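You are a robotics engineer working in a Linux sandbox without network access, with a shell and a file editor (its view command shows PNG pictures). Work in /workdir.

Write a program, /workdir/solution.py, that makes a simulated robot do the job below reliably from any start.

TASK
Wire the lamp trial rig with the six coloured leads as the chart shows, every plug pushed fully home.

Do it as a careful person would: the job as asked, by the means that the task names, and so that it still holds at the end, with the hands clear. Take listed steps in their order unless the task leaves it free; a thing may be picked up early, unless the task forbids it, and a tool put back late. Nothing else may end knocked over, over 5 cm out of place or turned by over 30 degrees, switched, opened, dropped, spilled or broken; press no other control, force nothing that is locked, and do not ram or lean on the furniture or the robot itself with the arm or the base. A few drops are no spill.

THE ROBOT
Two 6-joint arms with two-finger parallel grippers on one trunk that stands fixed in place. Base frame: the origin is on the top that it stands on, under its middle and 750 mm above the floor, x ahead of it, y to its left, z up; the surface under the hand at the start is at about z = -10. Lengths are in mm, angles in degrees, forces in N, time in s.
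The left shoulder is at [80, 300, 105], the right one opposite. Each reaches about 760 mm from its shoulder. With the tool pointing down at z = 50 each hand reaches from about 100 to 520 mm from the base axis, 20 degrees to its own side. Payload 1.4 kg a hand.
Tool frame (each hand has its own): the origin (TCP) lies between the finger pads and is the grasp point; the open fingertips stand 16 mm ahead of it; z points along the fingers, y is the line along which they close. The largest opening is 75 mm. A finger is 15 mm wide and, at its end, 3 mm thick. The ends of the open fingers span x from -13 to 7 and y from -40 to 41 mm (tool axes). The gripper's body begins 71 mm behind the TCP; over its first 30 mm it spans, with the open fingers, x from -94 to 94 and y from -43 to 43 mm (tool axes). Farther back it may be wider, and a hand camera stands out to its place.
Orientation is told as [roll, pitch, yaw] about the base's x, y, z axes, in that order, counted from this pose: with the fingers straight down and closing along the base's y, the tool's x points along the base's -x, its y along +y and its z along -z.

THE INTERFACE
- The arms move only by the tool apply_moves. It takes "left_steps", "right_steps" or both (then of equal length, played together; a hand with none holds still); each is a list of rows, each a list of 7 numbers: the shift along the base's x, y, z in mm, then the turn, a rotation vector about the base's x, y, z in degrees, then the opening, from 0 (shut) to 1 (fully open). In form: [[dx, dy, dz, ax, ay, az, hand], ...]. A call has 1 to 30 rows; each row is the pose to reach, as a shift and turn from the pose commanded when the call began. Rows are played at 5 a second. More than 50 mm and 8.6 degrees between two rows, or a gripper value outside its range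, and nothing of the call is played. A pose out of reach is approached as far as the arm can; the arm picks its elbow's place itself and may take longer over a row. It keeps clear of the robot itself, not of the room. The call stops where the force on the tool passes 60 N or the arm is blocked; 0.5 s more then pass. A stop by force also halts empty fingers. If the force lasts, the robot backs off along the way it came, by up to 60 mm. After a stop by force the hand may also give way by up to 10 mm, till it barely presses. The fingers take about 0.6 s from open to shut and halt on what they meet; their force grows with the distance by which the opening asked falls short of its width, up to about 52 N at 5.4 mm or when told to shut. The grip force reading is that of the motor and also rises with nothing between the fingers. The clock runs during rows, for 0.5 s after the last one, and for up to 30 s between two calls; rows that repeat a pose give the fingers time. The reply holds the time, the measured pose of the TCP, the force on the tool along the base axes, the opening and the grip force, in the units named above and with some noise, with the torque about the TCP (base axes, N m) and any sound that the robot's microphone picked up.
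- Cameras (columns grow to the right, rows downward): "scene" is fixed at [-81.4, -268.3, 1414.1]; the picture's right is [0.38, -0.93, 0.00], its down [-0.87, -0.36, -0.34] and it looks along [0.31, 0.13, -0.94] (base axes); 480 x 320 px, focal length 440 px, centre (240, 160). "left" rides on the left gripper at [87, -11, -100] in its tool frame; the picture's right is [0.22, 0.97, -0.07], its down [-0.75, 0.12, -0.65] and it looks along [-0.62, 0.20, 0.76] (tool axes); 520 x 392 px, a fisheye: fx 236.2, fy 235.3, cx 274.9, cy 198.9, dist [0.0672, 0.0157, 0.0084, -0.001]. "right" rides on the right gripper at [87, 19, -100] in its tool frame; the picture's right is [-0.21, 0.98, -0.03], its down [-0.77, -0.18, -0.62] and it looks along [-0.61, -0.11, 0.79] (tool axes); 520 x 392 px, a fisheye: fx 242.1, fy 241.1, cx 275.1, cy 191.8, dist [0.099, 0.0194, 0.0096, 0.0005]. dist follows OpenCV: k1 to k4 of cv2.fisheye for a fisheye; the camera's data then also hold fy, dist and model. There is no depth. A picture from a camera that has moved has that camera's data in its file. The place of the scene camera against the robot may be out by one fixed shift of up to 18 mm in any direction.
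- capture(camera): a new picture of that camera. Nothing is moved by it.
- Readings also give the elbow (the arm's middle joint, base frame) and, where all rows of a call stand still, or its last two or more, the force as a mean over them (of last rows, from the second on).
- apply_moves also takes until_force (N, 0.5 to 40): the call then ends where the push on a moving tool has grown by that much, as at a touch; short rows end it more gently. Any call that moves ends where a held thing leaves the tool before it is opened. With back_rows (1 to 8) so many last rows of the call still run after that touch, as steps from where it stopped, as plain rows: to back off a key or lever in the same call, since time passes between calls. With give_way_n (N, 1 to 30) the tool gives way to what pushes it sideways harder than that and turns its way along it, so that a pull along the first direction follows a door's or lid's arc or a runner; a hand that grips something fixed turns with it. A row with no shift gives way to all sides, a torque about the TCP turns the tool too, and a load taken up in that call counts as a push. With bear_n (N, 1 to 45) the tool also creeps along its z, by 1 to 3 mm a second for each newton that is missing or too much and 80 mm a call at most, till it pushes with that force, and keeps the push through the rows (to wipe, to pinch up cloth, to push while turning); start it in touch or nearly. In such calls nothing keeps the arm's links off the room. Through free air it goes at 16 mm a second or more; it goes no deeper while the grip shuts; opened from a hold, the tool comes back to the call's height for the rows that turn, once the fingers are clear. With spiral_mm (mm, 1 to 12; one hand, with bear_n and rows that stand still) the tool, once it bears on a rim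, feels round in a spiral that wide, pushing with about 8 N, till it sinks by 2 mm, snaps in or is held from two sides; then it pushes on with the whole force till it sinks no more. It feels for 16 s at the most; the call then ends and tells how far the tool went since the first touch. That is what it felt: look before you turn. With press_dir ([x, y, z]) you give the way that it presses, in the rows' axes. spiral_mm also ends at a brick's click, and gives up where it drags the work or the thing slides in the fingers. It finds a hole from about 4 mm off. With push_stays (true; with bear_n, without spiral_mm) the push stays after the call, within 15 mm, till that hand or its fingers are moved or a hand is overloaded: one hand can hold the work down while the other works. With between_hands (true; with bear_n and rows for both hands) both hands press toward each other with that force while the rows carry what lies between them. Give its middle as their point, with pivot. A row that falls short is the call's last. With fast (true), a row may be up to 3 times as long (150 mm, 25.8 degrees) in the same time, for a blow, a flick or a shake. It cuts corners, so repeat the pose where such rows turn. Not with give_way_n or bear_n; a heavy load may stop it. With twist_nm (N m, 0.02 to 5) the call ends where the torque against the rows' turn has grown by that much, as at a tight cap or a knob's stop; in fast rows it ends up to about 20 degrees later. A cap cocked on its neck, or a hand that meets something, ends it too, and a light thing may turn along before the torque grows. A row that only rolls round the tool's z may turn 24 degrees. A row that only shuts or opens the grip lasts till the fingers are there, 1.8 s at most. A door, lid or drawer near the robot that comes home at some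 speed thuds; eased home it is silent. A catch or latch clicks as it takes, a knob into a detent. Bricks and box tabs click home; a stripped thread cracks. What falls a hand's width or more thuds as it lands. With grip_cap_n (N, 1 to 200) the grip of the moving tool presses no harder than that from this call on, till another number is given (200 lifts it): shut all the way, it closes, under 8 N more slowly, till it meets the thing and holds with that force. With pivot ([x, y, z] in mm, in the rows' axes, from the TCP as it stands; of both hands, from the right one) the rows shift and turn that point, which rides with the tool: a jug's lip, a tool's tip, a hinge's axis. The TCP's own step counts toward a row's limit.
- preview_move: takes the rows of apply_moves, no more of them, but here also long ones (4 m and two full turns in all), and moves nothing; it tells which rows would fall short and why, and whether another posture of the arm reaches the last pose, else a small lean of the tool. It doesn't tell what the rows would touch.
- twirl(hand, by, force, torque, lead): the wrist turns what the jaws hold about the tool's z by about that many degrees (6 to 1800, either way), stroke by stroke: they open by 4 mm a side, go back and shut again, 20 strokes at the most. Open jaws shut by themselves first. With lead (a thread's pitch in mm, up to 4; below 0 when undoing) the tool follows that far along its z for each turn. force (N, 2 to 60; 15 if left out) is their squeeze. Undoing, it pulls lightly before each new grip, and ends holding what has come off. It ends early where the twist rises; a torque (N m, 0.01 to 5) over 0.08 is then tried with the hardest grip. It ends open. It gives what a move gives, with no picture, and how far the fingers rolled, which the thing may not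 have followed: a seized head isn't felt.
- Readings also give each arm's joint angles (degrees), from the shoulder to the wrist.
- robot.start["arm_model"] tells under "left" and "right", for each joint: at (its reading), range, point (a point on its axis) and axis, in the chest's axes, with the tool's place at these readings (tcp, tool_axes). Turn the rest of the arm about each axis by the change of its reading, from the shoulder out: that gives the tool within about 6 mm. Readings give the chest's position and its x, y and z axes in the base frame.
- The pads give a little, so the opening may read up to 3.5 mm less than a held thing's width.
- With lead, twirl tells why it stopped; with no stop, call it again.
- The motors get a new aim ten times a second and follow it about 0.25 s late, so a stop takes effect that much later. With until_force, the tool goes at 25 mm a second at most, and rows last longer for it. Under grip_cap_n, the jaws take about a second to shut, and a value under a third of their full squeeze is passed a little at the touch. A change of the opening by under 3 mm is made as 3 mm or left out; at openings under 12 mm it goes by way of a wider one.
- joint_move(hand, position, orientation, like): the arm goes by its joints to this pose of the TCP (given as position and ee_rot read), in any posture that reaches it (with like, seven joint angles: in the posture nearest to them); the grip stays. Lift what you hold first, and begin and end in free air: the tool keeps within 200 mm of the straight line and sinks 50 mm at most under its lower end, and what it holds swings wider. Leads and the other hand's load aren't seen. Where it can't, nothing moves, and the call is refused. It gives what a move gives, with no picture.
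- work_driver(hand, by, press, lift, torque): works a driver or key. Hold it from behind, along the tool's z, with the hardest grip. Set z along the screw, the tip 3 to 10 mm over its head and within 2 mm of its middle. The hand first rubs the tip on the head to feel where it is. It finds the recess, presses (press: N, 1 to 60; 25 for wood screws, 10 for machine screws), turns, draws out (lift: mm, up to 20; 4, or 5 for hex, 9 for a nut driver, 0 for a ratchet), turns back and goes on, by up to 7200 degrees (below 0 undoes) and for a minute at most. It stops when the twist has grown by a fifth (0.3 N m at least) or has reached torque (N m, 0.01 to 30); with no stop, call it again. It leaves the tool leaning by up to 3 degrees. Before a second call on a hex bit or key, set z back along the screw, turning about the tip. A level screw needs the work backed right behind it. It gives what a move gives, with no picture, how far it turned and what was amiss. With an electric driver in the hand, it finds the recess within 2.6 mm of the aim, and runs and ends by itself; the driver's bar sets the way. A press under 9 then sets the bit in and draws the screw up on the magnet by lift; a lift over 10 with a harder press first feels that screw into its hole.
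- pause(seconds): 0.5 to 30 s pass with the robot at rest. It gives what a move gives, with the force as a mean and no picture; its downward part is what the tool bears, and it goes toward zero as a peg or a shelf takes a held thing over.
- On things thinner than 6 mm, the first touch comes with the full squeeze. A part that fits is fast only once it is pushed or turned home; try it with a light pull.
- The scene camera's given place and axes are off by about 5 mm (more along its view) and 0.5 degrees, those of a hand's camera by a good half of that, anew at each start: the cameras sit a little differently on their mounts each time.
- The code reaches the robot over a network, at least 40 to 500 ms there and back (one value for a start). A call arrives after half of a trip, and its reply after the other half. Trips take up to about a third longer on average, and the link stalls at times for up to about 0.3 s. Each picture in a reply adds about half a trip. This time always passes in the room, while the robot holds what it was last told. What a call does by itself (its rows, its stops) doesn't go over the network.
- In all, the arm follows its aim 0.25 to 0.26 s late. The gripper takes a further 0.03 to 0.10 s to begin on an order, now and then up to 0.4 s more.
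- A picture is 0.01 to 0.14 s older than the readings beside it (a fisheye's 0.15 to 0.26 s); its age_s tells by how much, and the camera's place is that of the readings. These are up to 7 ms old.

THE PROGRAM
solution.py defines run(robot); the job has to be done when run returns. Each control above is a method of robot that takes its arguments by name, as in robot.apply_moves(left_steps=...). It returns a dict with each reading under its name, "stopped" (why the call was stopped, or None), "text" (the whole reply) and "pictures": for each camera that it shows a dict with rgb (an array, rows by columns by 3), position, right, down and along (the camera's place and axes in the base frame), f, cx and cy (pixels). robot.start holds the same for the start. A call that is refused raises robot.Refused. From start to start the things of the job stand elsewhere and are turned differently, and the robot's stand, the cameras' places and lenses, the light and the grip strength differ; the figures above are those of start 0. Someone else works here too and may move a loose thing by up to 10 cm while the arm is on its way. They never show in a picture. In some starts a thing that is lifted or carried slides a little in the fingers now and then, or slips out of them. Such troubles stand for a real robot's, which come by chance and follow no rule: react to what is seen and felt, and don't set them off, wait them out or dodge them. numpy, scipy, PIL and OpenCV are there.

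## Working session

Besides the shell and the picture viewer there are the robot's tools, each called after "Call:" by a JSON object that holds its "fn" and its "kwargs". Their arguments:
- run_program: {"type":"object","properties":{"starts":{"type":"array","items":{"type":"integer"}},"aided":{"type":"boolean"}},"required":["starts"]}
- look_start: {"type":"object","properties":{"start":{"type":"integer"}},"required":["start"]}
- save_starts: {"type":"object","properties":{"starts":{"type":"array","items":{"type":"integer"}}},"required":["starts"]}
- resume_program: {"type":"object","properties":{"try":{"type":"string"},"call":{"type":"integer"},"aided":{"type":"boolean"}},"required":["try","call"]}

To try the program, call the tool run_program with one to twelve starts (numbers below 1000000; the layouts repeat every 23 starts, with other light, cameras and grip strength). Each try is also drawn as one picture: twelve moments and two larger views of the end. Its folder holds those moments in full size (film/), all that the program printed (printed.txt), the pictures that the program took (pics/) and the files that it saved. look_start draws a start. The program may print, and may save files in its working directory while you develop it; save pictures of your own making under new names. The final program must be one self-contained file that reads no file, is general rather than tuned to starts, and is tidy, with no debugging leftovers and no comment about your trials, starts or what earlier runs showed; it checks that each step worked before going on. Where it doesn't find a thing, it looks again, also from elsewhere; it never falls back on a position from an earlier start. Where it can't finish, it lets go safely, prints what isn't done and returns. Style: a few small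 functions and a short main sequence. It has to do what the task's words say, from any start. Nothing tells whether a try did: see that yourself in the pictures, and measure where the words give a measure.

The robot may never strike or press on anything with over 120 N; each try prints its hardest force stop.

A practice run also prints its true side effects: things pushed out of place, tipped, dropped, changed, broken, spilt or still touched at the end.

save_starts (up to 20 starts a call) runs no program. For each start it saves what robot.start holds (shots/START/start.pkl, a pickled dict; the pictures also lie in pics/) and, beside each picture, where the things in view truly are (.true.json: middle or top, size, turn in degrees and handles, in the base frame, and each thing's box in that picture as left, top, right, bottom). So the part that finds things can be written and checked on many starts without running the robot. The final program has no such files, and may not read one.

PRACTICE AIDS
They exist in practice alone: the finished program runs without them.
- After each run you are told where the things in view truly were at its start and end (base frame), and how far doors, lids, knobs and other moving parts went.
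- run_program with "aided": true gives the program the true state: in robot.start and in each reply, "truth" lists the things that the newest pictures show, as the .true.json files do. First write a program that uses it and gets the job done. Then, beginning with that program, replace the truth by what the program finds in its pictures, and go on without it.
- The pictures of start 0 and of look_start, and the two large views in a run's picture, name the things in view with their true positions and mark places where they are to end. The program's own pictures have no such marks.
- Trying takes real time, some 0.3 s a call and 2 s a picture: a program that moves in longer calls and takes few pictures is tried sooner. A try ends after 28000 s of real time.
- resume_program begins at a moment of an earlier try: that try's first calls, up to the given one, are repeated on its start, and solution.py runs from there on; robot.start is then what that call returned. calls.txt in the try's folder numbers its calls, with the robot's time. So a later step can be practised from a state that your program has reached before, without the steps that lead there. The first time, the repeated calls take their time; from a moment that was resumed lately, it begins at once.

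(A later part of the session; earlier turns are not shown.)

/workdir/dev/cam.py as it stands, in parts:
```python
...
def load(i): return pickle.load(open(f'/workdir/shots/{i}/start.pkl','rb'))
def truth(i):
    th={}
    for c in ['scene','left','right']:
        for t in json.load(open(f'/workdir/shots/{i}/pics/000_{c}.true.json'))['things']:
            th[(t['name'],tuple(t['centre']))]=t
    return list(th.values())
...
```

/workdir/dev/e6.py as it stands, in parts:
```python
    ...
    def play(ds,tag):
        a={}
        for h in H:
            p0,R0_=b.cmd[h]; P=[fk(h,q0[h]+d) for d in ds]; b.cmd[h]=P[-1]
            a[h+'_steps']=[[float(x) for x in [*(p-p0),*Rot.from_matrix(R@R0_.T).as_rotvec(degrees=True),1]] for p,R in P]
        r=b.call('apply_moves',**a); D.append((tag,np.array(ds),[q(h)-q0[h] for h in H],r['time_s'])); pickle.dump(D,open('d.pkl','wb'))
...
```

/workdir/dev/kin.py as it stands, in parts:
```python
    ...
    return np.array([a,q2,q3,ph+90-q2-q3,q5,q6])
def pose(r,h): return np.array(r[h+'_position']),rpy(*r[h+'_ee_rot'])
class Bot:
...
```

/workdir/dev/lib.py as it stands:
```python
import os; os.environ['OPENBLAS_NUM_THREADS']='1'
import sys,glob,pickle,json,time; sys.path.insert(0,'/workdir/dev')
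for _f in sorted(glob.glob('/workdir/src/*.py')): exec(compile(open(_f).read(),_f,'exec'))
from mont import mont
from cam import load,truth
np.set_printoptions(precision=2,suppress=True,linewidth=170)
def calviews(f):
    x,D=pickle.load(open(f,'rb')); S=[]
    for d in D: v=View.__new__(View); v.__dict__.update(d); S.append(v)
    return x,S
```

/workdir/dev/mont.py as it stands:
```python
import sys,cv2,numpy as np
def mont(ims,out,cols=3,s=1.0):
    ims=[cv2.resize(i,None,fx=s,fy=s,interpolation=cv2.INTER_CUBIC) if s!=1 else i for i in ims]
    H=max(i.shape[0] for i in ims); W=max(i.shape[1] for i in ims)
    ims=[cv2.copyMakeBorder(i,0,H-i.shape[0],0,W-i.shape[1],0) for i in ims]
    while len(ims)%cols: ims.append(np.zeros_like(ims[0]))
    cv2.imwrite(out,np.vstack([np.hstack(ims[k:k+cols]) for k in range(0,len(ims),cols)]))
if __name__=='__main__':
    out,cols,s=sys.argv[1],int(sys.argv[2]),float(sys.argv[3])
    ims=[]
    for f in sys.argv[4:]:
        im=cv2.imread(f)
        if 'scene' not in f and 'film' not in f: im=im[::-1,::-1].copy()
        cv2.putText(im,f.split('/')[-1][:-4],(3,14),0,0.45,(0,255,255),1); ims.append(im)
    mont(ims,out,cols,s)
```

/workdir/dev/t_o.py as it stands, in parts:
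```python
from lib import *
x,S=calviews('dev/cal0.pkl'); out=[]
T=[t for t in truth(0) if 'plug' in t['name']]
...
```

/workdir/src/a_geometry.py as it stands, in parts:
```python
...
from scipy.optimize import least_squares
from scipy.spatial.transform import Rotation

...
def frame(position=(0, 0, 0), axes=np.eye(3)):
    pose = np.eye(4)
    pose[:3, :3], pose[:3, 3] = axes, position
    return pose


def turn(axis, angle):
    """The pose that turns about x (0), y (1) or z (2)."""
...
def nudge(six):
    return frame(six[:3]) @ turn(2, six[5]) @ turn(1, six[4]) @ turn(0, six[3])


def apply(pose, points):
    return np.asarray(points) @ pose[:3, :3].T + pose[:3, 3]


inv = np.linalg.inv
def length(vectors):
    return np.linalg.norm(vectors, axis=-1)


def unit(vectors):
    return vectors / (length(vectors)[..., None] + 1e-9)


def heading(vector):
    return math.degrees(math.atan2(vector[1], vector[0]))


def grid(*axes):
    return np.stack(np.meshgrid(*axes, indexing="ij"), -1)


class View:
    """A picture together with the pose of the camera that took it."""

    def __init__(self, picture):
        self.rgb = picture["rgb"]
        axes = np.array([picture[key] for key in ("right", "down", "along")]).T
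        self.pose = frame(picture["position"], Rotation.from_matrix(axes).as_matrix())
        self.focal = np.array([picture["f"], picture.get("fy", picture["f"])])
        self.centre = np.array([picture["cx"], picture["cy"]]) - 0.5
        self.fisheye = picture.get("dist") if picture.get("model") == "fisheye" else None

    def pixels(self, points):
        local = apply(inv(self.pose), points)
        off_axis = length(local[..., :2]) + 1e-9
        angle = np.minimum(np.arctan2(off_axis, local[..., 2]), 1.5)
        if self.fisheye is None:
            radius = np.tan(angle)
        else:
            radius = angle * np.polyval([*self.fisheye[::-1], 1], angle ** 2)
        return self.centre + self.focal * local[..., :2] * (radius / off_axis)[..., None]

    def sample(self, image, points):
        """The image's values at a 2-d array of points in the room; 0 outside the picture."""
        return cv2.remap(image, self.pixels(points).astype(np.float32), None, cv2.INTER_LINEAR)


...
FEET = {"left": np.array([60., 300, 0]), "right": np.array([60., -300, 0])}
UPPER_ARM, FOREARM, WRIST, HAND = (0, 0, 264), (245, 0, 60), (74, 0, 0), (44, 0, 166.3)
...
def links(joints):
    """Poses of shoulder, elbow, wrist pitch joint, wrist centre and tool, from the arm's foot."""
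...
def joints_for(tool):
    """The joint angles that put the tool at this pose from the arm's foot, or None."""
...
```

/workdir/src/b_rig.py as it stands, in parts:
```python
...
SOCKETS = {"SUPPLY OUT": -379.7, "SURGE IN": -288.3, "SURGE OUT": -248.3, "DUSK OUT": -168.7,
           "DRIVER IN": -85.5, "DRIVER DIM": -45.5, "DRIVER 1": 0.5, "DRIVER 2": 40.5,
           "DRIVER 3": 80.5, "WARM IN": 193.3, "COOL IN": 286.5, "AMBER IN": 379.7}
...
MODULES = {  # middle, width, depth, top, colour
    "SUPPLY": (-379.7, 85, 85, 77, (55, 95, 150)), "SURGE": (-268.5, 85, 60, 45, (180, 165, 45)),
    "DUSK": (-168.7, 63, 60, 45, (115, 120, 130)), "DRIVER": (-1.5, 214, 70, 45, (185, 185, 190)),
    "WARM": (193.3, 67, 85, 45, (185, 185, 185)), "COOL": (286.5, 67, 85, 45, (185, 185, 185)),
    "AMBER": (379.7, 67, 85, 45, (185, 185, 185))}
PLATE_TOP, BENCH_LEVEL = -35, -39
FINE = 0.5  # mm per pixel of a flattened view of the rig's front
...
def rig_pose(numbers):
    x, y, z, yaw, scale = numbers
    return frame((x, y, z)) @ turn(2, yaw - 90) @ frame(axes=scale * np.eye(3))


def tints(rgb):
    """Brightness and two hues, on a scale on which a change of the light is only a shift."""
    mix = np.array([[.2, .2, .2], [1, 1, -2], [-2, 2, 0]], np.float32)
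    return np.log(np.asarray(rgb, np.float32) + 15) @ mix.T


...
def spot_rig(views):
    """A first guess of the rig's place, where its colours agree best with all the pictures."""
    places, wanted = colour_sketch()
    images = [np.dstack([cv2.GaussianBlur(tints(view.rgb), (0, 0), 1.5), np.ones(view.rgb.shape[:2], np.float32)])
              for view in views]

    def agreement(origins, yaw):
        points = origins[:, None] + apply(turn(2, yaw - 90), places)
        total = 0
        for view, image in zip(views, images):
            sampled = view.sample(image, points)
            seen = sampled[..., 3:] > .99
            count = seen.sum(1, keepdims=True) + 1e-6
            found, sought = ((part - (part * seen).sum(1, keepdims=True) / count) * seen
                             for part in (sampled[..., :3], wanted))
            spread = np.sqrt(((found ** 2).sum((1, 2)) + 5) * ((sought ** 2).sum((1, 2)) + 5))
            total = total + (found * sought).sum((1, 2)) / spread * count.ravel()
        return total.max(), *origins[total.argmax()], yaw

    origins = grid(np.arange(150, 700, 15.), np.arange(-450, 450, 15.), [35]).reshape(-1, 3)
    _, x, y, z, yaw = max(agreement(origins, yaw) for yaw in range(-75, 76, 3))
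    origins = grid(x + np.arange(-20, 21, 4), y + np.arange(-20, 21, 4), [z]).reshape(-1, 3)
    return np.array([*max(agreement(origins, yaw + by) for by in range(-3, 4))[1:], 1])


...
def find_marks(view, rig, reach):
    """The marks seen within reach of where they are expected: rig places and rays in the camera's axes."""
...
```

```bash
cd /workdir && cat > src/c_plugs.py <<'E'
# ---------------------------------------------------------------- seeing plugs

# A plug's axes: toward its pin, to the left, up; from the middle of its body.
RADIUS, HALF_BODY, PIN = 6.7, 13, 9


def outline(grow):
    """Points round a plug's body as it is seen: along it, beside it, toward the end's visible rim."""
    radius, half = RADIUS + grow, HALF_BODY + grow
    arc = np.radians([20, 45, 70, 90, 110, 135, 160])
    front = np.c_[np.full(7, half), radius * np.cos(arc), radius * np.sin(arc)]
    sides = grid(np.linspace(-10, 10, 4), [-radius, radius], [0]).reshape(-1, 3)
    return np.vstack([front, -front[[0, 1, 5, 6]], sides])


def sample_plugs(view, image, centres, axes, points):
    """The image's values at such points, for many guesses of a plug."""
    sight = centres - view.pose[:3, 3]
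    beside = unit(np.cross(axes, sight))
    rim = np.cross(axes, beside) * np.sign((axes * sight).sum(-1, keepdims=True))
    return view.sample(image, centres[:, None] + points @ np.stack([axes, beside, rim], 1))


def level(headings):
    angles = np.radians(headings)
    return np.stack([np.cos(angles), np.sin(angles), 0 * angles], -1)


def fit_lying_plug(view, likeness, centre):
    """The pose, near centre and at its height, at which a plug best explains the likeness image."""
    parts = [(outline(-1.2), .6), (outline(-4), .4), (outline(1.2), -.6), (outline(3.5), -.4),
             (np.outer([-18, -22, -26, -30, -34], X), .3), (np.outer([20, 25, 29, 33], X), -.3)]
    points = np.vstack([part for part, _ in parts])
    weights = np.concatenate([np.full(len(part), weight / len(part) / 1.3) for part, weight in parts])
    best = np.r_[centre, 0]
    for shifts, turns in ((np.arange(-7.5, 8, 2.5), np.arange(-180, 180, 20)),
                          (np.arange(-2, 2.1, 1), np.arange(-12, 13, 4)),
                          (np.arange(-.6, .7, .3), np.arange(-2, 3))):
        guesses = best + grid(shifts, shifts, [0], turns).reshape(-1, 4)
        scores = sample_plugs(view, likeness, guesses[:, :3], level(guesses[:, 3]), points) @ weights
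        best = guesses[scores.argmax()]
    return frame(best[:3]) @ turn(2, best[3]), scores.max()


def find_plugs(view, height):
    """The plugs that lie with their middles at this height."""
    image = tints(view.rgb)
    eye = view.pose[:3, 3]
    steps = np.arange(-300, 301, 2.)
    plane = grid(eye[0] + steps, eye[1] + steps, [height])[:, :, 0]
    flat = view.sample(view.rgb, plane)
    seen = (flat.max(-1) > 12) & (length(plane - eye) < min(2.6 * (eye[2] - height), 380))
    flat[~seen] = np.median(flat[seen], 0)
    colours, bench = tints(cv2.blur(flat, (2, 2))), tints(cv2.medianBlur(flat, 41))
    thick = cv2.GaussianBlur(cv2.erode(length(colours - bench), np.ones((3, 3))), (0, 0), 2.5)
    plugs = []
    for spot in map(tuple, np.argwhere((thick == cv2.dilate(thick, np.ones((9, 9)))) & (thick > .15) & seen)):
        colour = tints(cv2.medianBlur(flat, 5)[spot])
        likeness = 1 / (1 + (length(image - colour) / (.55 * length(bench[spot] - colour) + .01)) ** 4)
        pose, score = fit_lying_plug(view, likeness, plane[spot])
        plugs.append((pose, score, colour, bench[spot]))
    return plugs


E
cat > dev/t_p.py <<'E'
from lib import *
x,S=calviews('dev/cal0.pkl'); out=[]; A=[]
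for k,v in enumerate(S[:40]):
    t=time.time(); P=find_plugs(v,-3); 
    A+=[(k,p,s,c,b) for p,s,c,b in P if s>.5]
    if k in (0,1,2,3,22,23,24,27,29):
        print(len(P),time.time()-t)
        im=v.rgb[...,::-1].copy()
        for p,s,c,b in P:
            a,e=v.pixels(apply(p,[[0,0,0],[30,0,0]])).astype(int)
            if s>.3: cv2.line(im,a,e,(0,255,255) if s>.5 else (0,0,255)); cv2.putText(im,'%d'%(s*100),a+8,0,.4,(255,255,255))
            else: cv2.circle(im,a,1,(0,0,255))
        out.append(im)
mont(out,'v/a.png',3,1.2)
pickle.dump(A,open('/tmp/A.pkl','wb'))
E
python3 dev/t_p.py
```

```text
21 0.31470775604248047
16 0.23321270942687988
28 0.4146277904510498
22 0.3243560791015625
30 0.4647948741912842
29 0.4485480785369873
25 0.39745616912841797
33 0.521538496017456
29 0.45334863662719727
```

View /workdir/v/a.png

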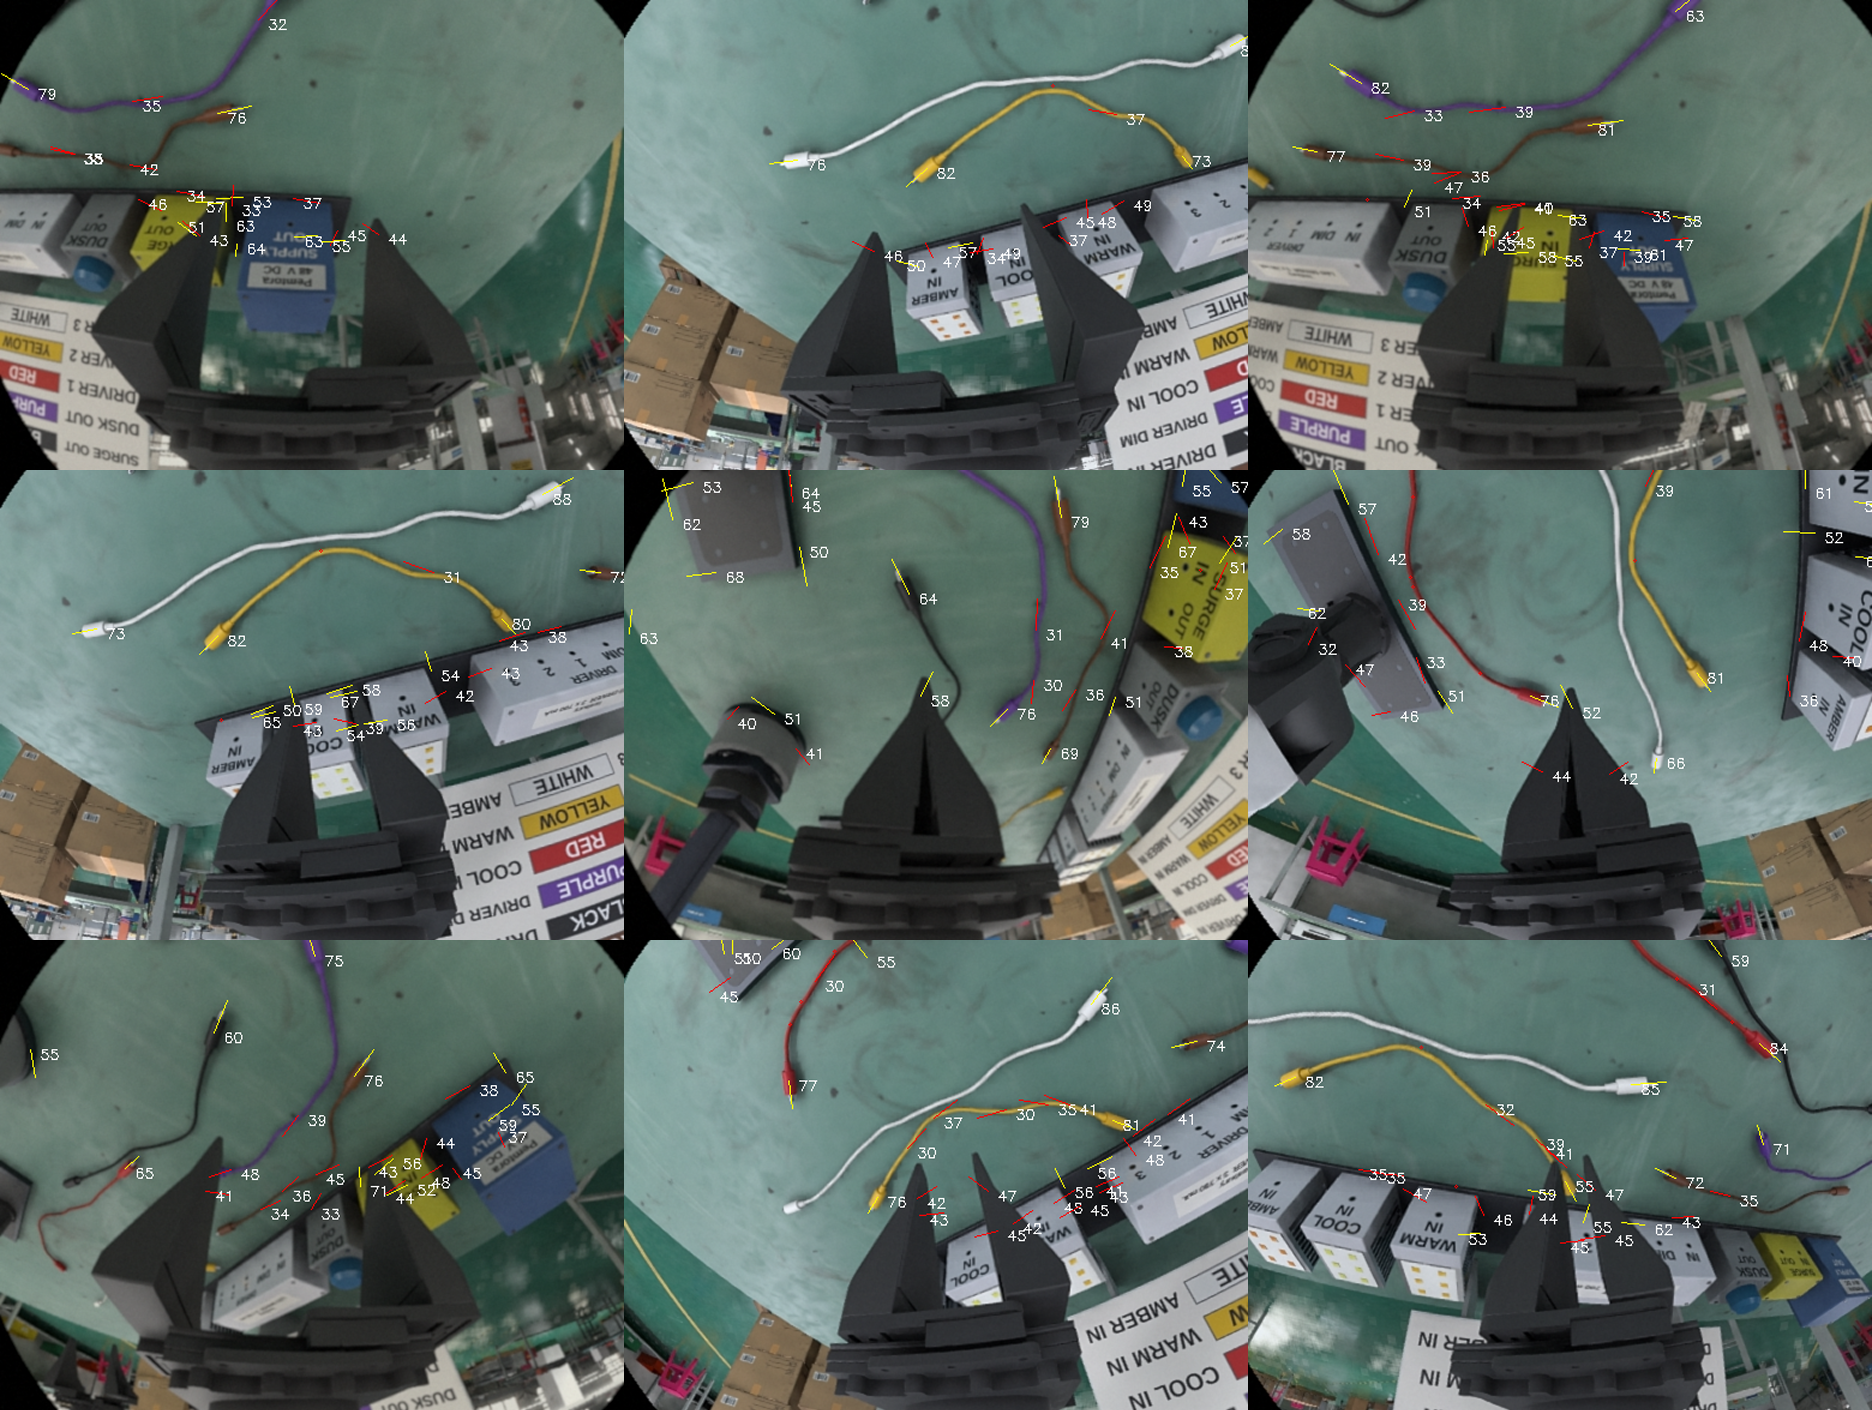

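```bash
cd /workdir && cat > dev/t_dim.py <<'E'
import lib
from lib import *
from scipy.optimize import minimize
x,S=calviews('dev/cal0.pkl'); A=pickle.load(open('/tmp/A.pkl','rb')); rig=rig_pose(x[:5])
T=[t['centre'] for t in truth(0) if 'plug' in t['name']]+[[290,-125,-3],[315,-530,-3]]
for c in T:
  for h in('left','right'):
    B=[a for a in A if length(a[1][:3,3]-c)<25 and a[2]>.58 and S[a[0]].hand==h]
    if len(B)<4: continue
    def f(y):
        lib.RADIUS,lib.HALF_BODY=y[5],y[6]; ax=(turn(2,y[3])@turn(1,y[4]))[:3,0]; s=0
        for a in B:
            v=S[a[0]]; im=v.rgb.astype(np.float32)
            s+=length(sample_plugs(v,im,y[None,:3],ax[None],outline(.8))-sample_plugs(v,im,y[None,:3],ax[None],outline(-.8))).mean()
        return -s
    p=max(B,key=lambda a:a[2])[1]; y=np.r_[p[:3,3],heading(p[:3,0]),0,6.7,13]
    y=minimize(f,y,method='Nelder-Mead',options=dict(initial_simplex=np.vstack([y,y+np.diag([1,1,1,3,3,.5,1])]),maxfev=500)).x
    print(h,len(B),y,np.mean([a[3]-a[4] for a in B],0))
out=[]
for z,k,c in ((0,22,(60,300)),(10,22,(60,300)),(20,22,(60,300)),(0,23,(60,-300)),(10,23,(60,-300)),(20,23,(60,-300)),(-10,22,(0,0)),(30,22,(0,0))):
    im=S[k].sample(S[k].rgb,grid(c[0]+np.arange(120,-120,-.8),c[1]+np.arange(150,-150,-.8),[z])[:,:,0])[...,::-1].copy()
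    im[::25,::2]=200; im[::2,12::25]=200; im[150]=255; im[:,187]=255; out.append(im)
mont(out,'v/a.png',4)
E
python3 dev/t_dim.py
```

```text
left 17 [296.73 226.12  -1.53 110.34   0.07   6.32  12.09] [-0.13  0.78 -1.04]
left 4 [ 350.95  -37.09   -1.14 -100.95   -1.17    6.34   11.44] [-0.17  0.63 -0.92]
right 9 [350.45 -37.79  -0.3  -98.95  -0.05   6.26  11.96] [-0.22  0.65 -1.01]
left 4 [183.51 161.02  -1.58 111.45   1.54   6.23  11.72] [-0.56 -0.03 -0.31]
left 7 [187.29 266.94  -2.17 153.8    0.26   6.29  11.86] [-0.05 -0.86 -1.  ]
left 9 [ 280.45   35.37   -2.21 -123.46    2.69    6.21   11.85] [-0.05 -0.87 -1.  ]
right 5 [ 182.83 -416.47   -0.76  -46.13    6.06    6.34   11.99] [-0.47  0.92 -2.33]
right 12 [ 390.98 -146.79    0.09   42.47    0.99    6.45   11.87] [ 0.11  1.99 -0.83]
right 14 [ 346.24 -423.08   -0.16  -60.18    1.97    6.34   11.95] [-0.    2.01 -0.81]
right 12 [ 273.22 -128.93    0.63  112.77    2.44    6.22   12.12] [ 0.39  0.08 -0.43]
right 5 [ 301.71 -538.66   -2.37  -97.21    4.97    6.46   11.96] [ 0.32  0.09 -0.38]
```

View /workdir/v/a.png

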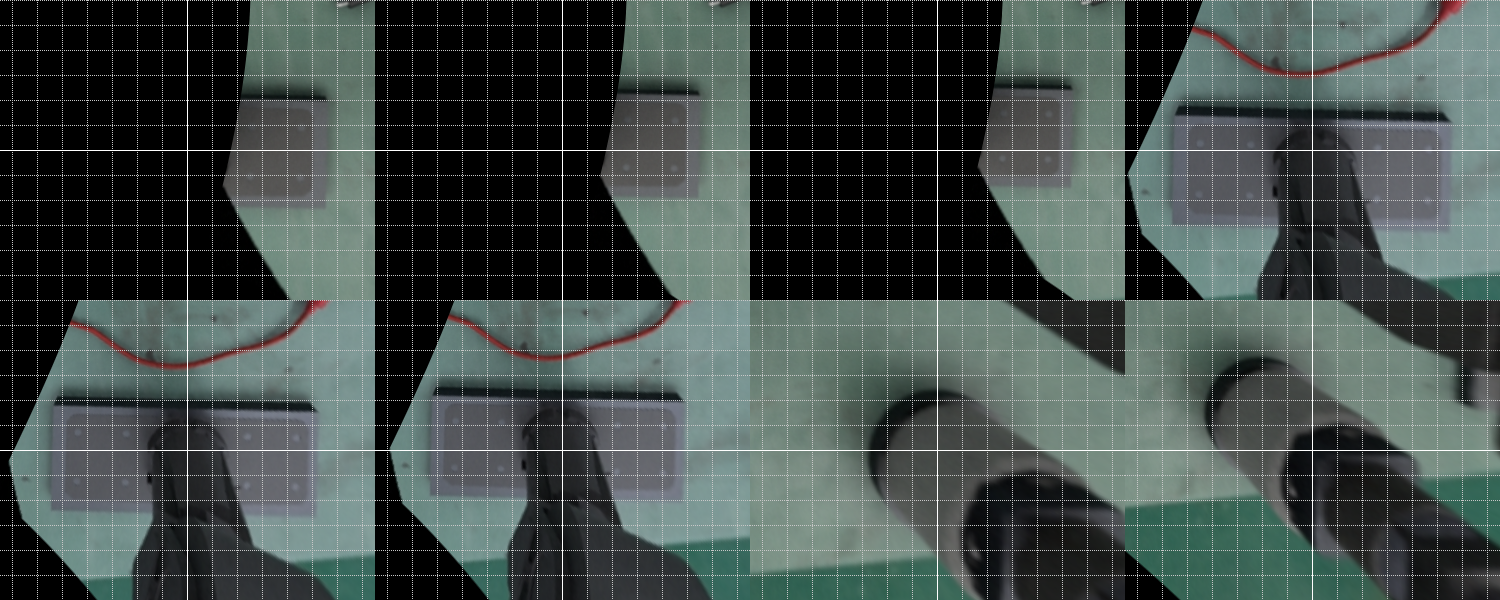

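```bash
cd /workdir && python3 - <<'E'
import re
p='src/a_geometry.py'; s=open(p).read()
s+='''def levers(joints, point):
    """How a point of the tool moves with each joint, in mm per radian."""
    shoulder, elbow, pitch, wrist, tool = links(joints)
    axes = [Z, shoulder[:3, 1], elbow[:3, 1], pitch[:3, 1], wrist[:3, 2], tool[:3, 2]]
    pivots = np.array([np.eye(4), shoulder, elbow, pitch, wrist, wrist])[:, :3, 3]
    return np.cross(axes, apply(tool, point) - pivots)


def hand_balls():
    """Balls (x, y, z, radius) that outline the fingers, the gripper's body and the camera."""
    balls = [(-44, 0, -130, 40), (-44, 0, -166, 42), (87, 12, -103, 22), (87, -12, -103, 22), (45, 0, -105, 20)]
    for z, front, side in ((11, -6, 14), (-5, -17, 19), (-25, -31, 27), (-45, -53, 36), (-65, -68, 40)):
        balls += [(x, y, z, 3) for x in (4, front) for y in (-side, side)]
    balls += [(-44 + 44 * x, 38 * y, z, 6) for x, y, _ in level(np.arange(0, 360, 30)) for z in (-77, -100)]
    return np.array(balls)


HAND_BALLS = hand_balls()
LINK_RADII = np.repeat([42, 40], 6)


def arm_balls(foot, joints):
    """Balls that outline upper arm, forearm and hand, in that order."""
    shoulder, elbow, pitch, _, tool = foot @ links(joints)
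    centres = [np.linspace(shoulder[:3, 3], elbow[:3, 3], 6),
               np.linspace(apply(elbow, (60, 0, FOREARM[2])), pitch[:3, 3], 6), apply(tool, HAND_BALLS[:, :3])]
    return np.c_[np.vstack(centres), np.r_[LINK_RADII, HAND_BALLS[:, 3]]]


'''
s=s.replace('''def grid(*axes):''','''def level(headings):
    angles = np.radians(headings)
    return np.stack([np.cos(angles), np.sin(angles), 0 * angles], -1)


def grid(*axes):''')
s=s.replace('''class View:''','''def box(pose, low, high):
    return inv(pose @ frame(np.add(low, high) / 2)), np.subtract(high, low) / 2


def box_distance(boxes, points):
    """From each point to the nearest box; below 0 inside."""
    beyond = np.array([abs(apply(into, points)) - half for into, half in boxes])
    return (length(np.maximum(beyond, 0)) + np.minimum(beyond.max(-1), 0)).min(0)


def ball_gap(these, those):
    return (cdist(these[:, :3], those[:, :3]) - these[:, 3:] - those[:, 3]).min()


class View:''')
s=s.replace('from scipy.spatial.transform','from scipy.spatial.distance import cdist\nfrom scipy.spatial.transform')
open(p,'w').write(s)
p='src/c_plugs.py'; s=open(p).read()
s=s.replace('''def level(headings):
    angles = np.radians(headings)
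    return np.stack([np.cos(angles), np.sin(angles), 0 * angles], -1)


''','').replace('6.7, 13, 9','6.5, 12.2, 9.5')
open(p,'w').write(s)
p='src/b_rig.py'; s=open(p).read()
s=s.replace('-35, -39','-35, -42')
open(p,'w').write(s)
E
cat > src/d_arm.py <<'E'
# ---------------------------------------------------------------- moving an arm

LOWEST, HIGHEST = np.array([[-143, -80, 22, -85, -85, -115], [143, 110, 168, 85, 85, 115]])
STICTION = np.array([.2, .45, .6, .7, .5, .35])  # how far each joint comes to rest short of its aim
STIFFNESS = np.radians([80, 80, 80, 10, 10, 10]) * 1000  # N mm per degree
HAND_WEIGHT_AT = (-30, 0, -105)
FULL_OPENING = 75
# Spread of: joint zeros, camera mount, foot pose, sag per metre of lever, play.
ERROR_SPREAD = np.array([[2, 2, 2, 2, 2, 2], [3, 3, 3, .3, .3, .3], [3, 3, 3, 1, 1, .1],
                         [.1, 1, 1, 5, 5, 5], [.2, .05, .05, .1, .1, .1]])


class Trouble(Exception):
    """A step did not work out."""


class Arm:
    """Joint angles are those of the motors; poses are where the tool truly is."""

    def __init__(self, robot, name):
        self.robot, self.name, self.reply = robot, name, robot.start
        self.errors = np.zeros_like(ERROR_SPREAD)
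        self.mount = inv(self.read_pose()) @ View(robot.start["pictures"][name]).pose
        self.joints = self.aim = joints_for(frame(-FEET[name]) @ self.read_pose())
        self.play = np.zeros(6)
        self.opening = FULL_OPENING
        self.aim_is_known = False

    def reading(self, key):
        return np.array(self.reply[f"{self.name}_{key}"])

    def read_pose(self):
        return nudge([*self.reading("position"), *self.reading("ee_rot")]) @ turn(1, 180)

    def note(self, read_pose):
        joints = joints_for(frame(-FEET[self.name]) @ read_pose)
        self.play = np.clip(self.play + (joints - self.joints) / .15, -1, 1)
        self.joints = joints

    def foot(self):
        return frame(FEET[self.name]) @ nudge(self.errors[2])

    def bias(self, joints):
        return self.errors[0] + self.errors[3] * levers(joints, HAND_WEIGHT_AT)[:, 2] / 1000

    def pose_at(self, joints, play=0):
        return self.foot() @ links(joints + self.bias(joints) + self.errors[4] * play)[-1]

    def pose(self):
        return self.pose_at(self.joints, self.play)

    def balls(self, joints):
        return arm_balls(self.foot(), joints + self.errors[0])

    def solve(self, pose, margin=0):
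        """The joint angles for a pose, or None if it is out of reach."""
        joints = joints_for(inv(self.foot()) @ pose)
        if joints is None:
            return None
        joints = joints - self.bias(joints)
        return joints if np.all((LOWEST + margin < joints) & (joints < HIGHEST - margin)) else None

    def place_view(self, view):
        view.tool = self.pose_at(view.joints, view.play)
        view.pose = view.tool @ self.mount @ nudge(self.errors[1])
        return view

    def look(self):
        view = View(self.robot.capture(camera=self.name)["pictures"][self.name])
        self.note(view.pose @ inv(self.mount))
        view.arm, view.joints, view.play, view.opening = self, self.joints, self.play, self.reading("width")
        return self.place_view(view)

    def play_aims(self, aims):
        """Gives the motors these joint angles as their aims, one for each row."""
        for first in range(0, len(aims), 30):
            start, part = links(self.aim)[-1], aims[first:first + 30]
            tools = np.array([links(aim)[-1] for aim in part])
            turns = Rotation.from_matrix(tools[:, :3, :3] @ start[:3, :3].T).as_rotvec(degrees=True)
            rows = np.c_[tools[:, :3, 3] - start[:3, 3], turns, np.full(len(part), self.opening / FULL_OPENING)]
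            self.reply = self.robot.apply_moves(**{f"{self.name}_steps": rows.tolist()})
            self.note(self.read_pose())
            self.aim = part[-1]
            if self.reply["stopped"] or "out of reach" in self.reply["text"]:
                self.aim, self.aim_is_known = self.joints, False
                raise Trouble(f"the {self.name} arm stopped: {self.reply['stopped'] or 'out of reach'}")

    def follow(self, path, rest=3):
        """Goes along a list of joint angles, aiming beyond each by what the friction takes."""
        aims, last, lead = [], self.joints, self.aim - self.joints
        for joints in path:
            moving = abs(joints - last) > .1
            lead = np.where(moving, (STICTION - self.errors[4]) * np.sign(joints - last), np.clip(lead, -STICTION, STICTION))
            last = np.where(moving, joints, last)
            aims.append(joints + lead)
        self.play_aims(aims + aims[-1:] * rest)

    def arc(self, goal, bulge, step):
        """A path to these joint angles whose middle lies by bulge beside the straight way, or None."""
        between = (self.joints + goal) / 2
        ends = self.pose()[:3, 3], self.pose_at(goal)[:3, 3]
        via = sum(ends) / 2 + bulge
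        middle = self.solve(frame(via, self.pose_at(between)[:3, :3]), margin=-2)
        if middle is None:
            return None
        shares = np.linspace(0, 1, 21)[:, None]
        path = self.joints + shares * (goal - self.joints) + 4 * shares * (1 - shares) * (middle - between)
        path = np.clip(path, LOWEST - 2, HIGHEST + 2)
        tools = np.array([links(joints)[-1] for joints in path])
        steps = inv(tools[:-1]) @ tools[1:]
        turns = np.degrees(Rotation.from_matrix(steps[:, :3, :3]).magnitude())
        rows = np.r_[0, np.cumsum(np.max([length(steps[:, :3, 3]) / step, turns / 6, abs(np.diff(path, axis=0)).max(1) / 9], 0))]
        return interp1d(rows, path, axis=0)(np.linspace(0, rows[-1], int(rows[-1]) + 2)[1:])

    def slide(self, pose, step=15, rest=3):
        """A short straight move."""
        goal = self.solve(pose, margin=-2)
        path = None if goal is None else self.arc(goal, 0, step)
        if path is None:
            raise Trouble(f"the {self.name} arm can't reach")
        self.follow(path, rest)

    def grip(self, opening):
        self.opening = opening
        self.play_aims([self.aim] * 3)

    def renew_aim(self):
        """Rows count from the last aim; a move by joints to where the arm stands makes that known."""
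        tool = frame(FEET[self.name]) @ links(self.joints)[-1] @ turn(1, 180)
        angles = Rotation.from_matrix(tool[:3, :3]).as_euler("xyz", degrees=True)
        self.reply = self.robot.joint_move(hand=self.name, position=tool[:3, 3].tolist(), orientation=angles.tolist())
        self.aim, self.aim_is_known = self.joints, True
        self.note(self.read_pose())


E
sed -i 's/^from scipy.optimize/from scipy.interpolate import interp1d\nfrom scipy.optimize/' src/a_geometry.py
cat > src/e_cell.py <<'E'
# ---------------------------------------------------------------- the work place

MARGIN = 15  # kept to everything on the way
OPEN = 27  # opening of the fingers around a plug
POLE = [box(np.eye(4), (-55, -50, -20), (50, 50, 100)), box(np.eye(4), (-60, -35, 0), (35, 35, 1400))]
PLATES = [box(frame(foot), (-40, -102, -20), (40, 102, 22)) for foot in FEET.values()]
COLUMNS = [box(frame(foot), (-36, -36, 0), (36, 36, 110)) for foot in FEET.values()]


class Cell:
    """The two arms, the rig, and what is known to be in its sockets."""

    def __init__(self, robot):
        self.arms = [Arm(robot, name) for name in FEET]
        self.filled = set()
        self.random = np.random.default_rng(0)
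        self.place_rig(spot_rig([View(picture) for picture in robot.start["pictures"].values()]))

    def place_rig(self, numbers):
        self.numbers, self.rig = numbers, rig_pose(numbers)
        self.bench = apply(self.rig, (0, 0, BENCH_LEVEL))[2]
        self.rig_boxes = [box(self.rig, (middle - width / 2, 0, BENCH_LEVEL), (middle + width / 2, depth, top))
                          for middle, width, depth, top, _ in MODULES.values()]
        self.rig_boxes += [box(self.rig, (-440, -10, BENCH_LEVEL), (440, 95, PLATE_TOP)),
                           box(self.rig @ frame((SOCKETS["DUSK OUT"], 0, 0)), (-18, 10, 0), (18, 50, 67)),
                           box(self.rig @ frame((0, 111, 0)) @ turn(0, -19), (-215, -3, -50), (245, 40, 440))]

    def other(self, arm):
        return self.arms[1 - self.arms.index(arm)]

    def clearance(self, arm, path, floor):
        """The least gap between the arm, at these joint angles, and everything else."""
        balls = np.array([arm.balls(joints) for joints in path])
        plugs = [box(self.rig @ frame((SOCKETS[name], 0, 0)), (-8, -42, -8), (8, 0, 8)) for name in self.filled]
        moving = balls[:, 3:].reshape(-1, 4)
        fixed = box_distance(self.rig_boxes + plugs + POLE + PLATES + COLUMNS, moving[:, :3])
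        other = self.other(arm)
        return min((np.minimum(fixed, moving[:, 2] - self.bench - floor) - moving[:, 3]).min(),
                   ball_gap(moving, other.balls(other.joints)) - MARGIN,
                   *(ball_gap(each[len(LINK_RADII):], each[:6]) for each in balls))

    def fits(self, arm, pose, gap=MARGIN, floor=25):
        """The joint angles for a pose at which the arm keeps clear, or None."""
        joints = arm.solve(pose)
        return joints if joints is not None and self.clearance(arm, [joints], floor) >= gap else None

    def route(self, arm, goal, step):
        wanted = min(MARGIN, self.clearance(arm, [arm.joints, goal], 25) - 2)
        for size in np.linspace(0, 200, 150):
            path = arm.arc(goal, size * unit(self.random.normal(size=3) + Z / 2), step)
            if path is not None and self.clearance(arm, path, 25) >= wanted:
                return path
        raise Trouble(f"no free way for the {arm.name} arm")

    def travel(self, arm, goal, step=35, rest=3):
        arm.follow(self.route(arm, goal, step), rest)
        if not arm.aim_is_known:
            arm.renew_aim()

    def park(self, arm):
        """Folds the arm up, turned outward."""
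        joints = np.array([40 * np.sign(FEET[arm.name][1]), -25, 125, 65, 0, 0])
        if abs(arm.joints - joints).max() > 5:
            self.travel(arm, joints, rest=0)


# ---------------------------------------------------------------- measuring the rig and the arms

def softened(misses, scale):
    """Residuals in which those far beyond scale count for little."""
    size = length(misses)[:, None] / scale + 1e-9
    return (misses / scale * np.sqrt(np.log1p(size ** 2)) / size).ravel()


def mark_misses(view, rig, marks):
    return (unit(apply(inv(view.pose) @ rig, marks[:, 0])) - marks[:, 1]) * view.focal[0]


def viewpoints(cell, arm, count):
    """Postures, as unlike as can be, from which the arm's camera sees the rig's front."""
    found = []
    for _ in range(3000):
        across, back, up, swing, tilt = cell.random.uniform((-450, -240, 30, -95, -10), (450, -70, 120, 95, 40))
        pose = frame(apply(cell.rig, (across, back, up))) @ turn(2, cell.numbers[3] + swing) @ turn(1, 180 - tilt)
        if len(found) < 150 and abs(across - 1.5 * swing) < 430 and length(pose[:2, 3] - FEET[arm.name][:2]) < 500:
            joints = cell.fits(arm, pose, gap=35)
            found += [] if joints is None else [joints]
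    chosen = found[:1]
    while len(chosen) < min(count, len(found)):
        chosen.append(found[cdist(found, chosen).min(1).argmax()])
    return sorted(chosen, key=lambda joints: joints[5] - joints[0])


def fit_errors(cell, views, tolerance):
    """Finds the rig's place and the arms' errors that best explain the marks in all these views."""
    spread = np.r_[50, 50, 15, 5, .03, ERROR_SPREAD.ravel(), ERROR_SPREAD.ravel()]
    expected = np.r_[cell.numbers[:4], 1, np.zeros(2 * ERROR_SPREAD.size)]

    def residuals(numbers):
        for arm, errors in zip(cell.arms, numbers[5:].reshape(2, -1, 6)):
            arm.errors = errors.copy()
        rig = rig_pose(numbers[:5])
        misses = np.vstack([mark_misses(view.arm.place_view(view), rig, view.marks) for view in views])
        return np.r_[softened(misses, tolerance), (numbers - expected) / spread]

    start = np.r_[cell.numbers, np.ravel([arm.errors for arm in cell.arms])]
    numbers = least_squares(residuals, start, x_scale=spread, max_nfev=7).x
    residuals(numbers)
    cell.place_rig(numbers[:5])


def calibrate(cell):
    views = []
    cell.park(cell.arms[1])
    for arm in cell.arms:
        arm.opening = OPEN
        cell.park(arm)
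        for joints in viewpoints(cell, arm, 12):
            cell.travel(arm, joints)
            views.append(arm.look())
        cell.park(arm)
    for reach, tolerance in ((30, 8), (15, 3), (5, 1)):
        for view in views:
            view.marks = find_marks(view, cell.rig, reach)
        fit_errors(cell, views, tolerance)
    return views


E
cat > dev/fake.py <<'E'
"""Kinematic stand-in for the robot, for offline checks of the planner."""
from lib import *
class Fake:
    Refused=type('Refused',(Exception,),{})
    def __init__(s,i):
        s.start=load(i); s.rows=0; s.calls=0; s.w={h:75 for h in FEET}
        s.T={h:nudge([*s.start[h+'_position'],*s.start[h+'_ee_rot']])@turn(1,180) for h in FEET}
        s.M={h:inv(s.T[h])@View(s.start['pictures'][h]).pose for h in FEET}
    def reply(s):
        r={'stopped':None,'text':''}; s.calls+=1
        for h,T in s.T.items(): r.update({h+'_position':T[:3,3].copy(),h+'_ee_rot':Rotation.from_matrix((T@turn(1,180))[:3,:3]).as_euler('xyz',degrees=True),h+'_width':s.w[h]})
        return r
    def apply_moves(s,**k):
        for h in FEET:
            if h+'_steps' in k:
                R=np.array(k[h+'_steps']); d=np.diff(np.vstack([np.zeros(7),R]),axis=0); s.rows+=len(R)
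                if length(d[:,:3]).max()>50 or length(d[:,3:6]).max()>8.6: print('TOO FAR',length(d[:,:3]).max(),length(d[:,3:6]).max())
                s.T[h]=frame(s.T[h][:3,3]+R[-1,:3],Rotation.from_rotvec(R[-1,3:6],degrees=True).as_matrix()@s.T[h][:3,:3]); s.w[h]=max(R[-1,6]*75,12.3)
        return s.reply()
    def joint_move(s,hand,position,orientation): s.T[hand]=nudge([*position,*orientation])@turn(1,180); return s.reply()
    def capture(s,camera):
        P=s.T[camera]@s.M[camera]; return {'pictures':{camera:dict(s.start['pictures'][camera],position=P[:3,3],right=P[:3,0],down=P[:3,1],along=P[:3,2])}}
def rigs():
    f='/workdir/dev/rigs.pkl'
    if not os.path.exists(f): pickle.dump([spot_rig([View(p) for p in load(i)['pictures'].values()]) for i in range(23)],open(f,'wb'))
    return pickle.load(open(f,'rb'))
E
cat > dev/t_plan.py <<'E'
import lib
from fake import *
R=rigs()
for i in range(23):
    lib.spot_rig=lambda v:R[i]; f=Fake(i); c=Cell(f); t=time.time()
    print(i,R[i][[0,1,3]],[f.start[h+'_position'] for h in FEET],['%.0f'%c.clearance(a,[a.joints],25) for a in c.arms],end=' ')
    try:
        c.park(c.arms[1])
        for a in c.arms:
            c.park(a); V=viewpoints(c,a,12); print(len(V),end=' ')
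            for q in V:
                try: c.travel(a,q)
                except Trouble: print('x',end='')
            c.park(a)
    except Trouble as e: print(e,end=' ')
    print(f.rows,f.calls,'%.1f'%(time.time()-t))
E
python3 dev/t_plan.py 2>&1 | cut -c1-200 | tail -60
```

```text
0 [427. -71.   7.] [[397.9, 293.5, 132.6], [397.7, -294.0, 120.8]] ['6', '54'] 12 12 384 30 0.7
1 [ 319. -277.   -4.] [[398.2, 293.8, 114.1], [307.4, -294.4, 125.9]] ['82', '32'] 12 12 370 30 1.6
2 [ 416. -233.   -3.] [[397.1, 294.5, 114.0], [397.7, -295.1, 121.7]] ['81', '29'] 12 12 409 30 0.8
3 [424. -75.   1.] [[402.5, 293.0, 133.6], [398.6, -294.6, 127.3]] ['11', '40'] 12 12 378 30 0.6
4 [ 412. -139.    0.] [[397.5, 294.1, 140.0], [397.2, -294.6, 120.9]] ['16', '28'] 12 12 414 30 0.9
5 [ 409. -165.   -1.] [[430.5, 288.9, 131.4], [398.6, -294.6, 121.1]] ['16', '29'] 12 12 360 30 0.7
6 [ 450. -169.   38.] [[397.3, 294.2, 120.6], [397.2, -294.8, 126.3]] ['88', '90'] 12 12 354 30 1.7
7 [416. -71.  -6.] [[439.8, 285.0, 140.5], [397.7, -294.9, 121.2]] ['17', '27'] 12 12 403 30 1.0
8 [ 401. -191.    0.] [[397.3, 294.4, 115.0], [397.9, -293.9, 122.1]] ['42', '28'] 12 12 417 30 1.0
9 [ 386. -191.   -2.] [[396.6, 294.6, 114.0], [397.5, -294.0, 121.5]] ['43', '28'] 12 12 362 30 0.9
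10 [ 424. -195.   -5.] [[398.0, 293.5, 116.1], [396.9, -294.9, 122.9]] ['57', '32'] 12 12 353 30 0.6
11 [ 416. -173.    4.] [[430.9, 287.9, 136.6], [397.8, -294.9, 121.5]] ['23', '33'] 12 12 353 30 0.7
12 [454. -23.   4.] [[305.8, 294.9, 119.3], [397.8, -294.8, 121.1]] ['69', '70'] 12 12 391 30 0.7
13 [ 390. -206.   -3.] [[396.5, 294.3, 114.3], [397.0, -294.1, 121.3]] ['56', '27'] 12 12 404 30 1.1
14 [ 416. -142.    1.] [[402.1, 295.6, 126.2], [397.4, -295.0, 121.2]] ['1', '31'] 12 12 376 30 0.7
15 [450. -90.   5.] [[402.1, 294.3, 136.9], [397.5, -294.2, 121.4]] ['12', '66'] 12 12 382 30 0.4
16 [420. -56.   5.] [[388.2, 220.2, 124.3], [397.2, -294.5, 121.3]] ['30', '44'] 12 12 402 30 0.7
17 [435. -41.  -3.] [[397.2, 293.9, 114.1], [398.5, -295.6, 121.9]] ['34', '32'] 12 12 382 30 0.9
18 [424.  34.   8.] [[397.8, 294.1, 106.6], [397.1, -294.8, 131.3]] ['12', '73'] 12 12 356 30 0.7
19 [ 427. -187.    5.] [[397.2, 293.8, 114.4], [397.4, -294.3, 121.4]] ['37', '41'] 12 12 378 30 0.9
20 [424. -98.  44.] [[397.5, 294.5, 105.9], [163.2, -536.2, 122.6]] ['21', '90'] 12 12 352 31 1.7
21 [ 413. -214.   -4.] [[397.8, 294.3, 114.0], [397.2, -295.1, 121.7]] ['65', '28'] 12 12 363 30 0.9
22 [405.  98.   1.] [[398.4, 294.7, 128.6], [398.0, -294.3, 121.7]] ['14', '29'] 12 12 392 30 0.9
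```

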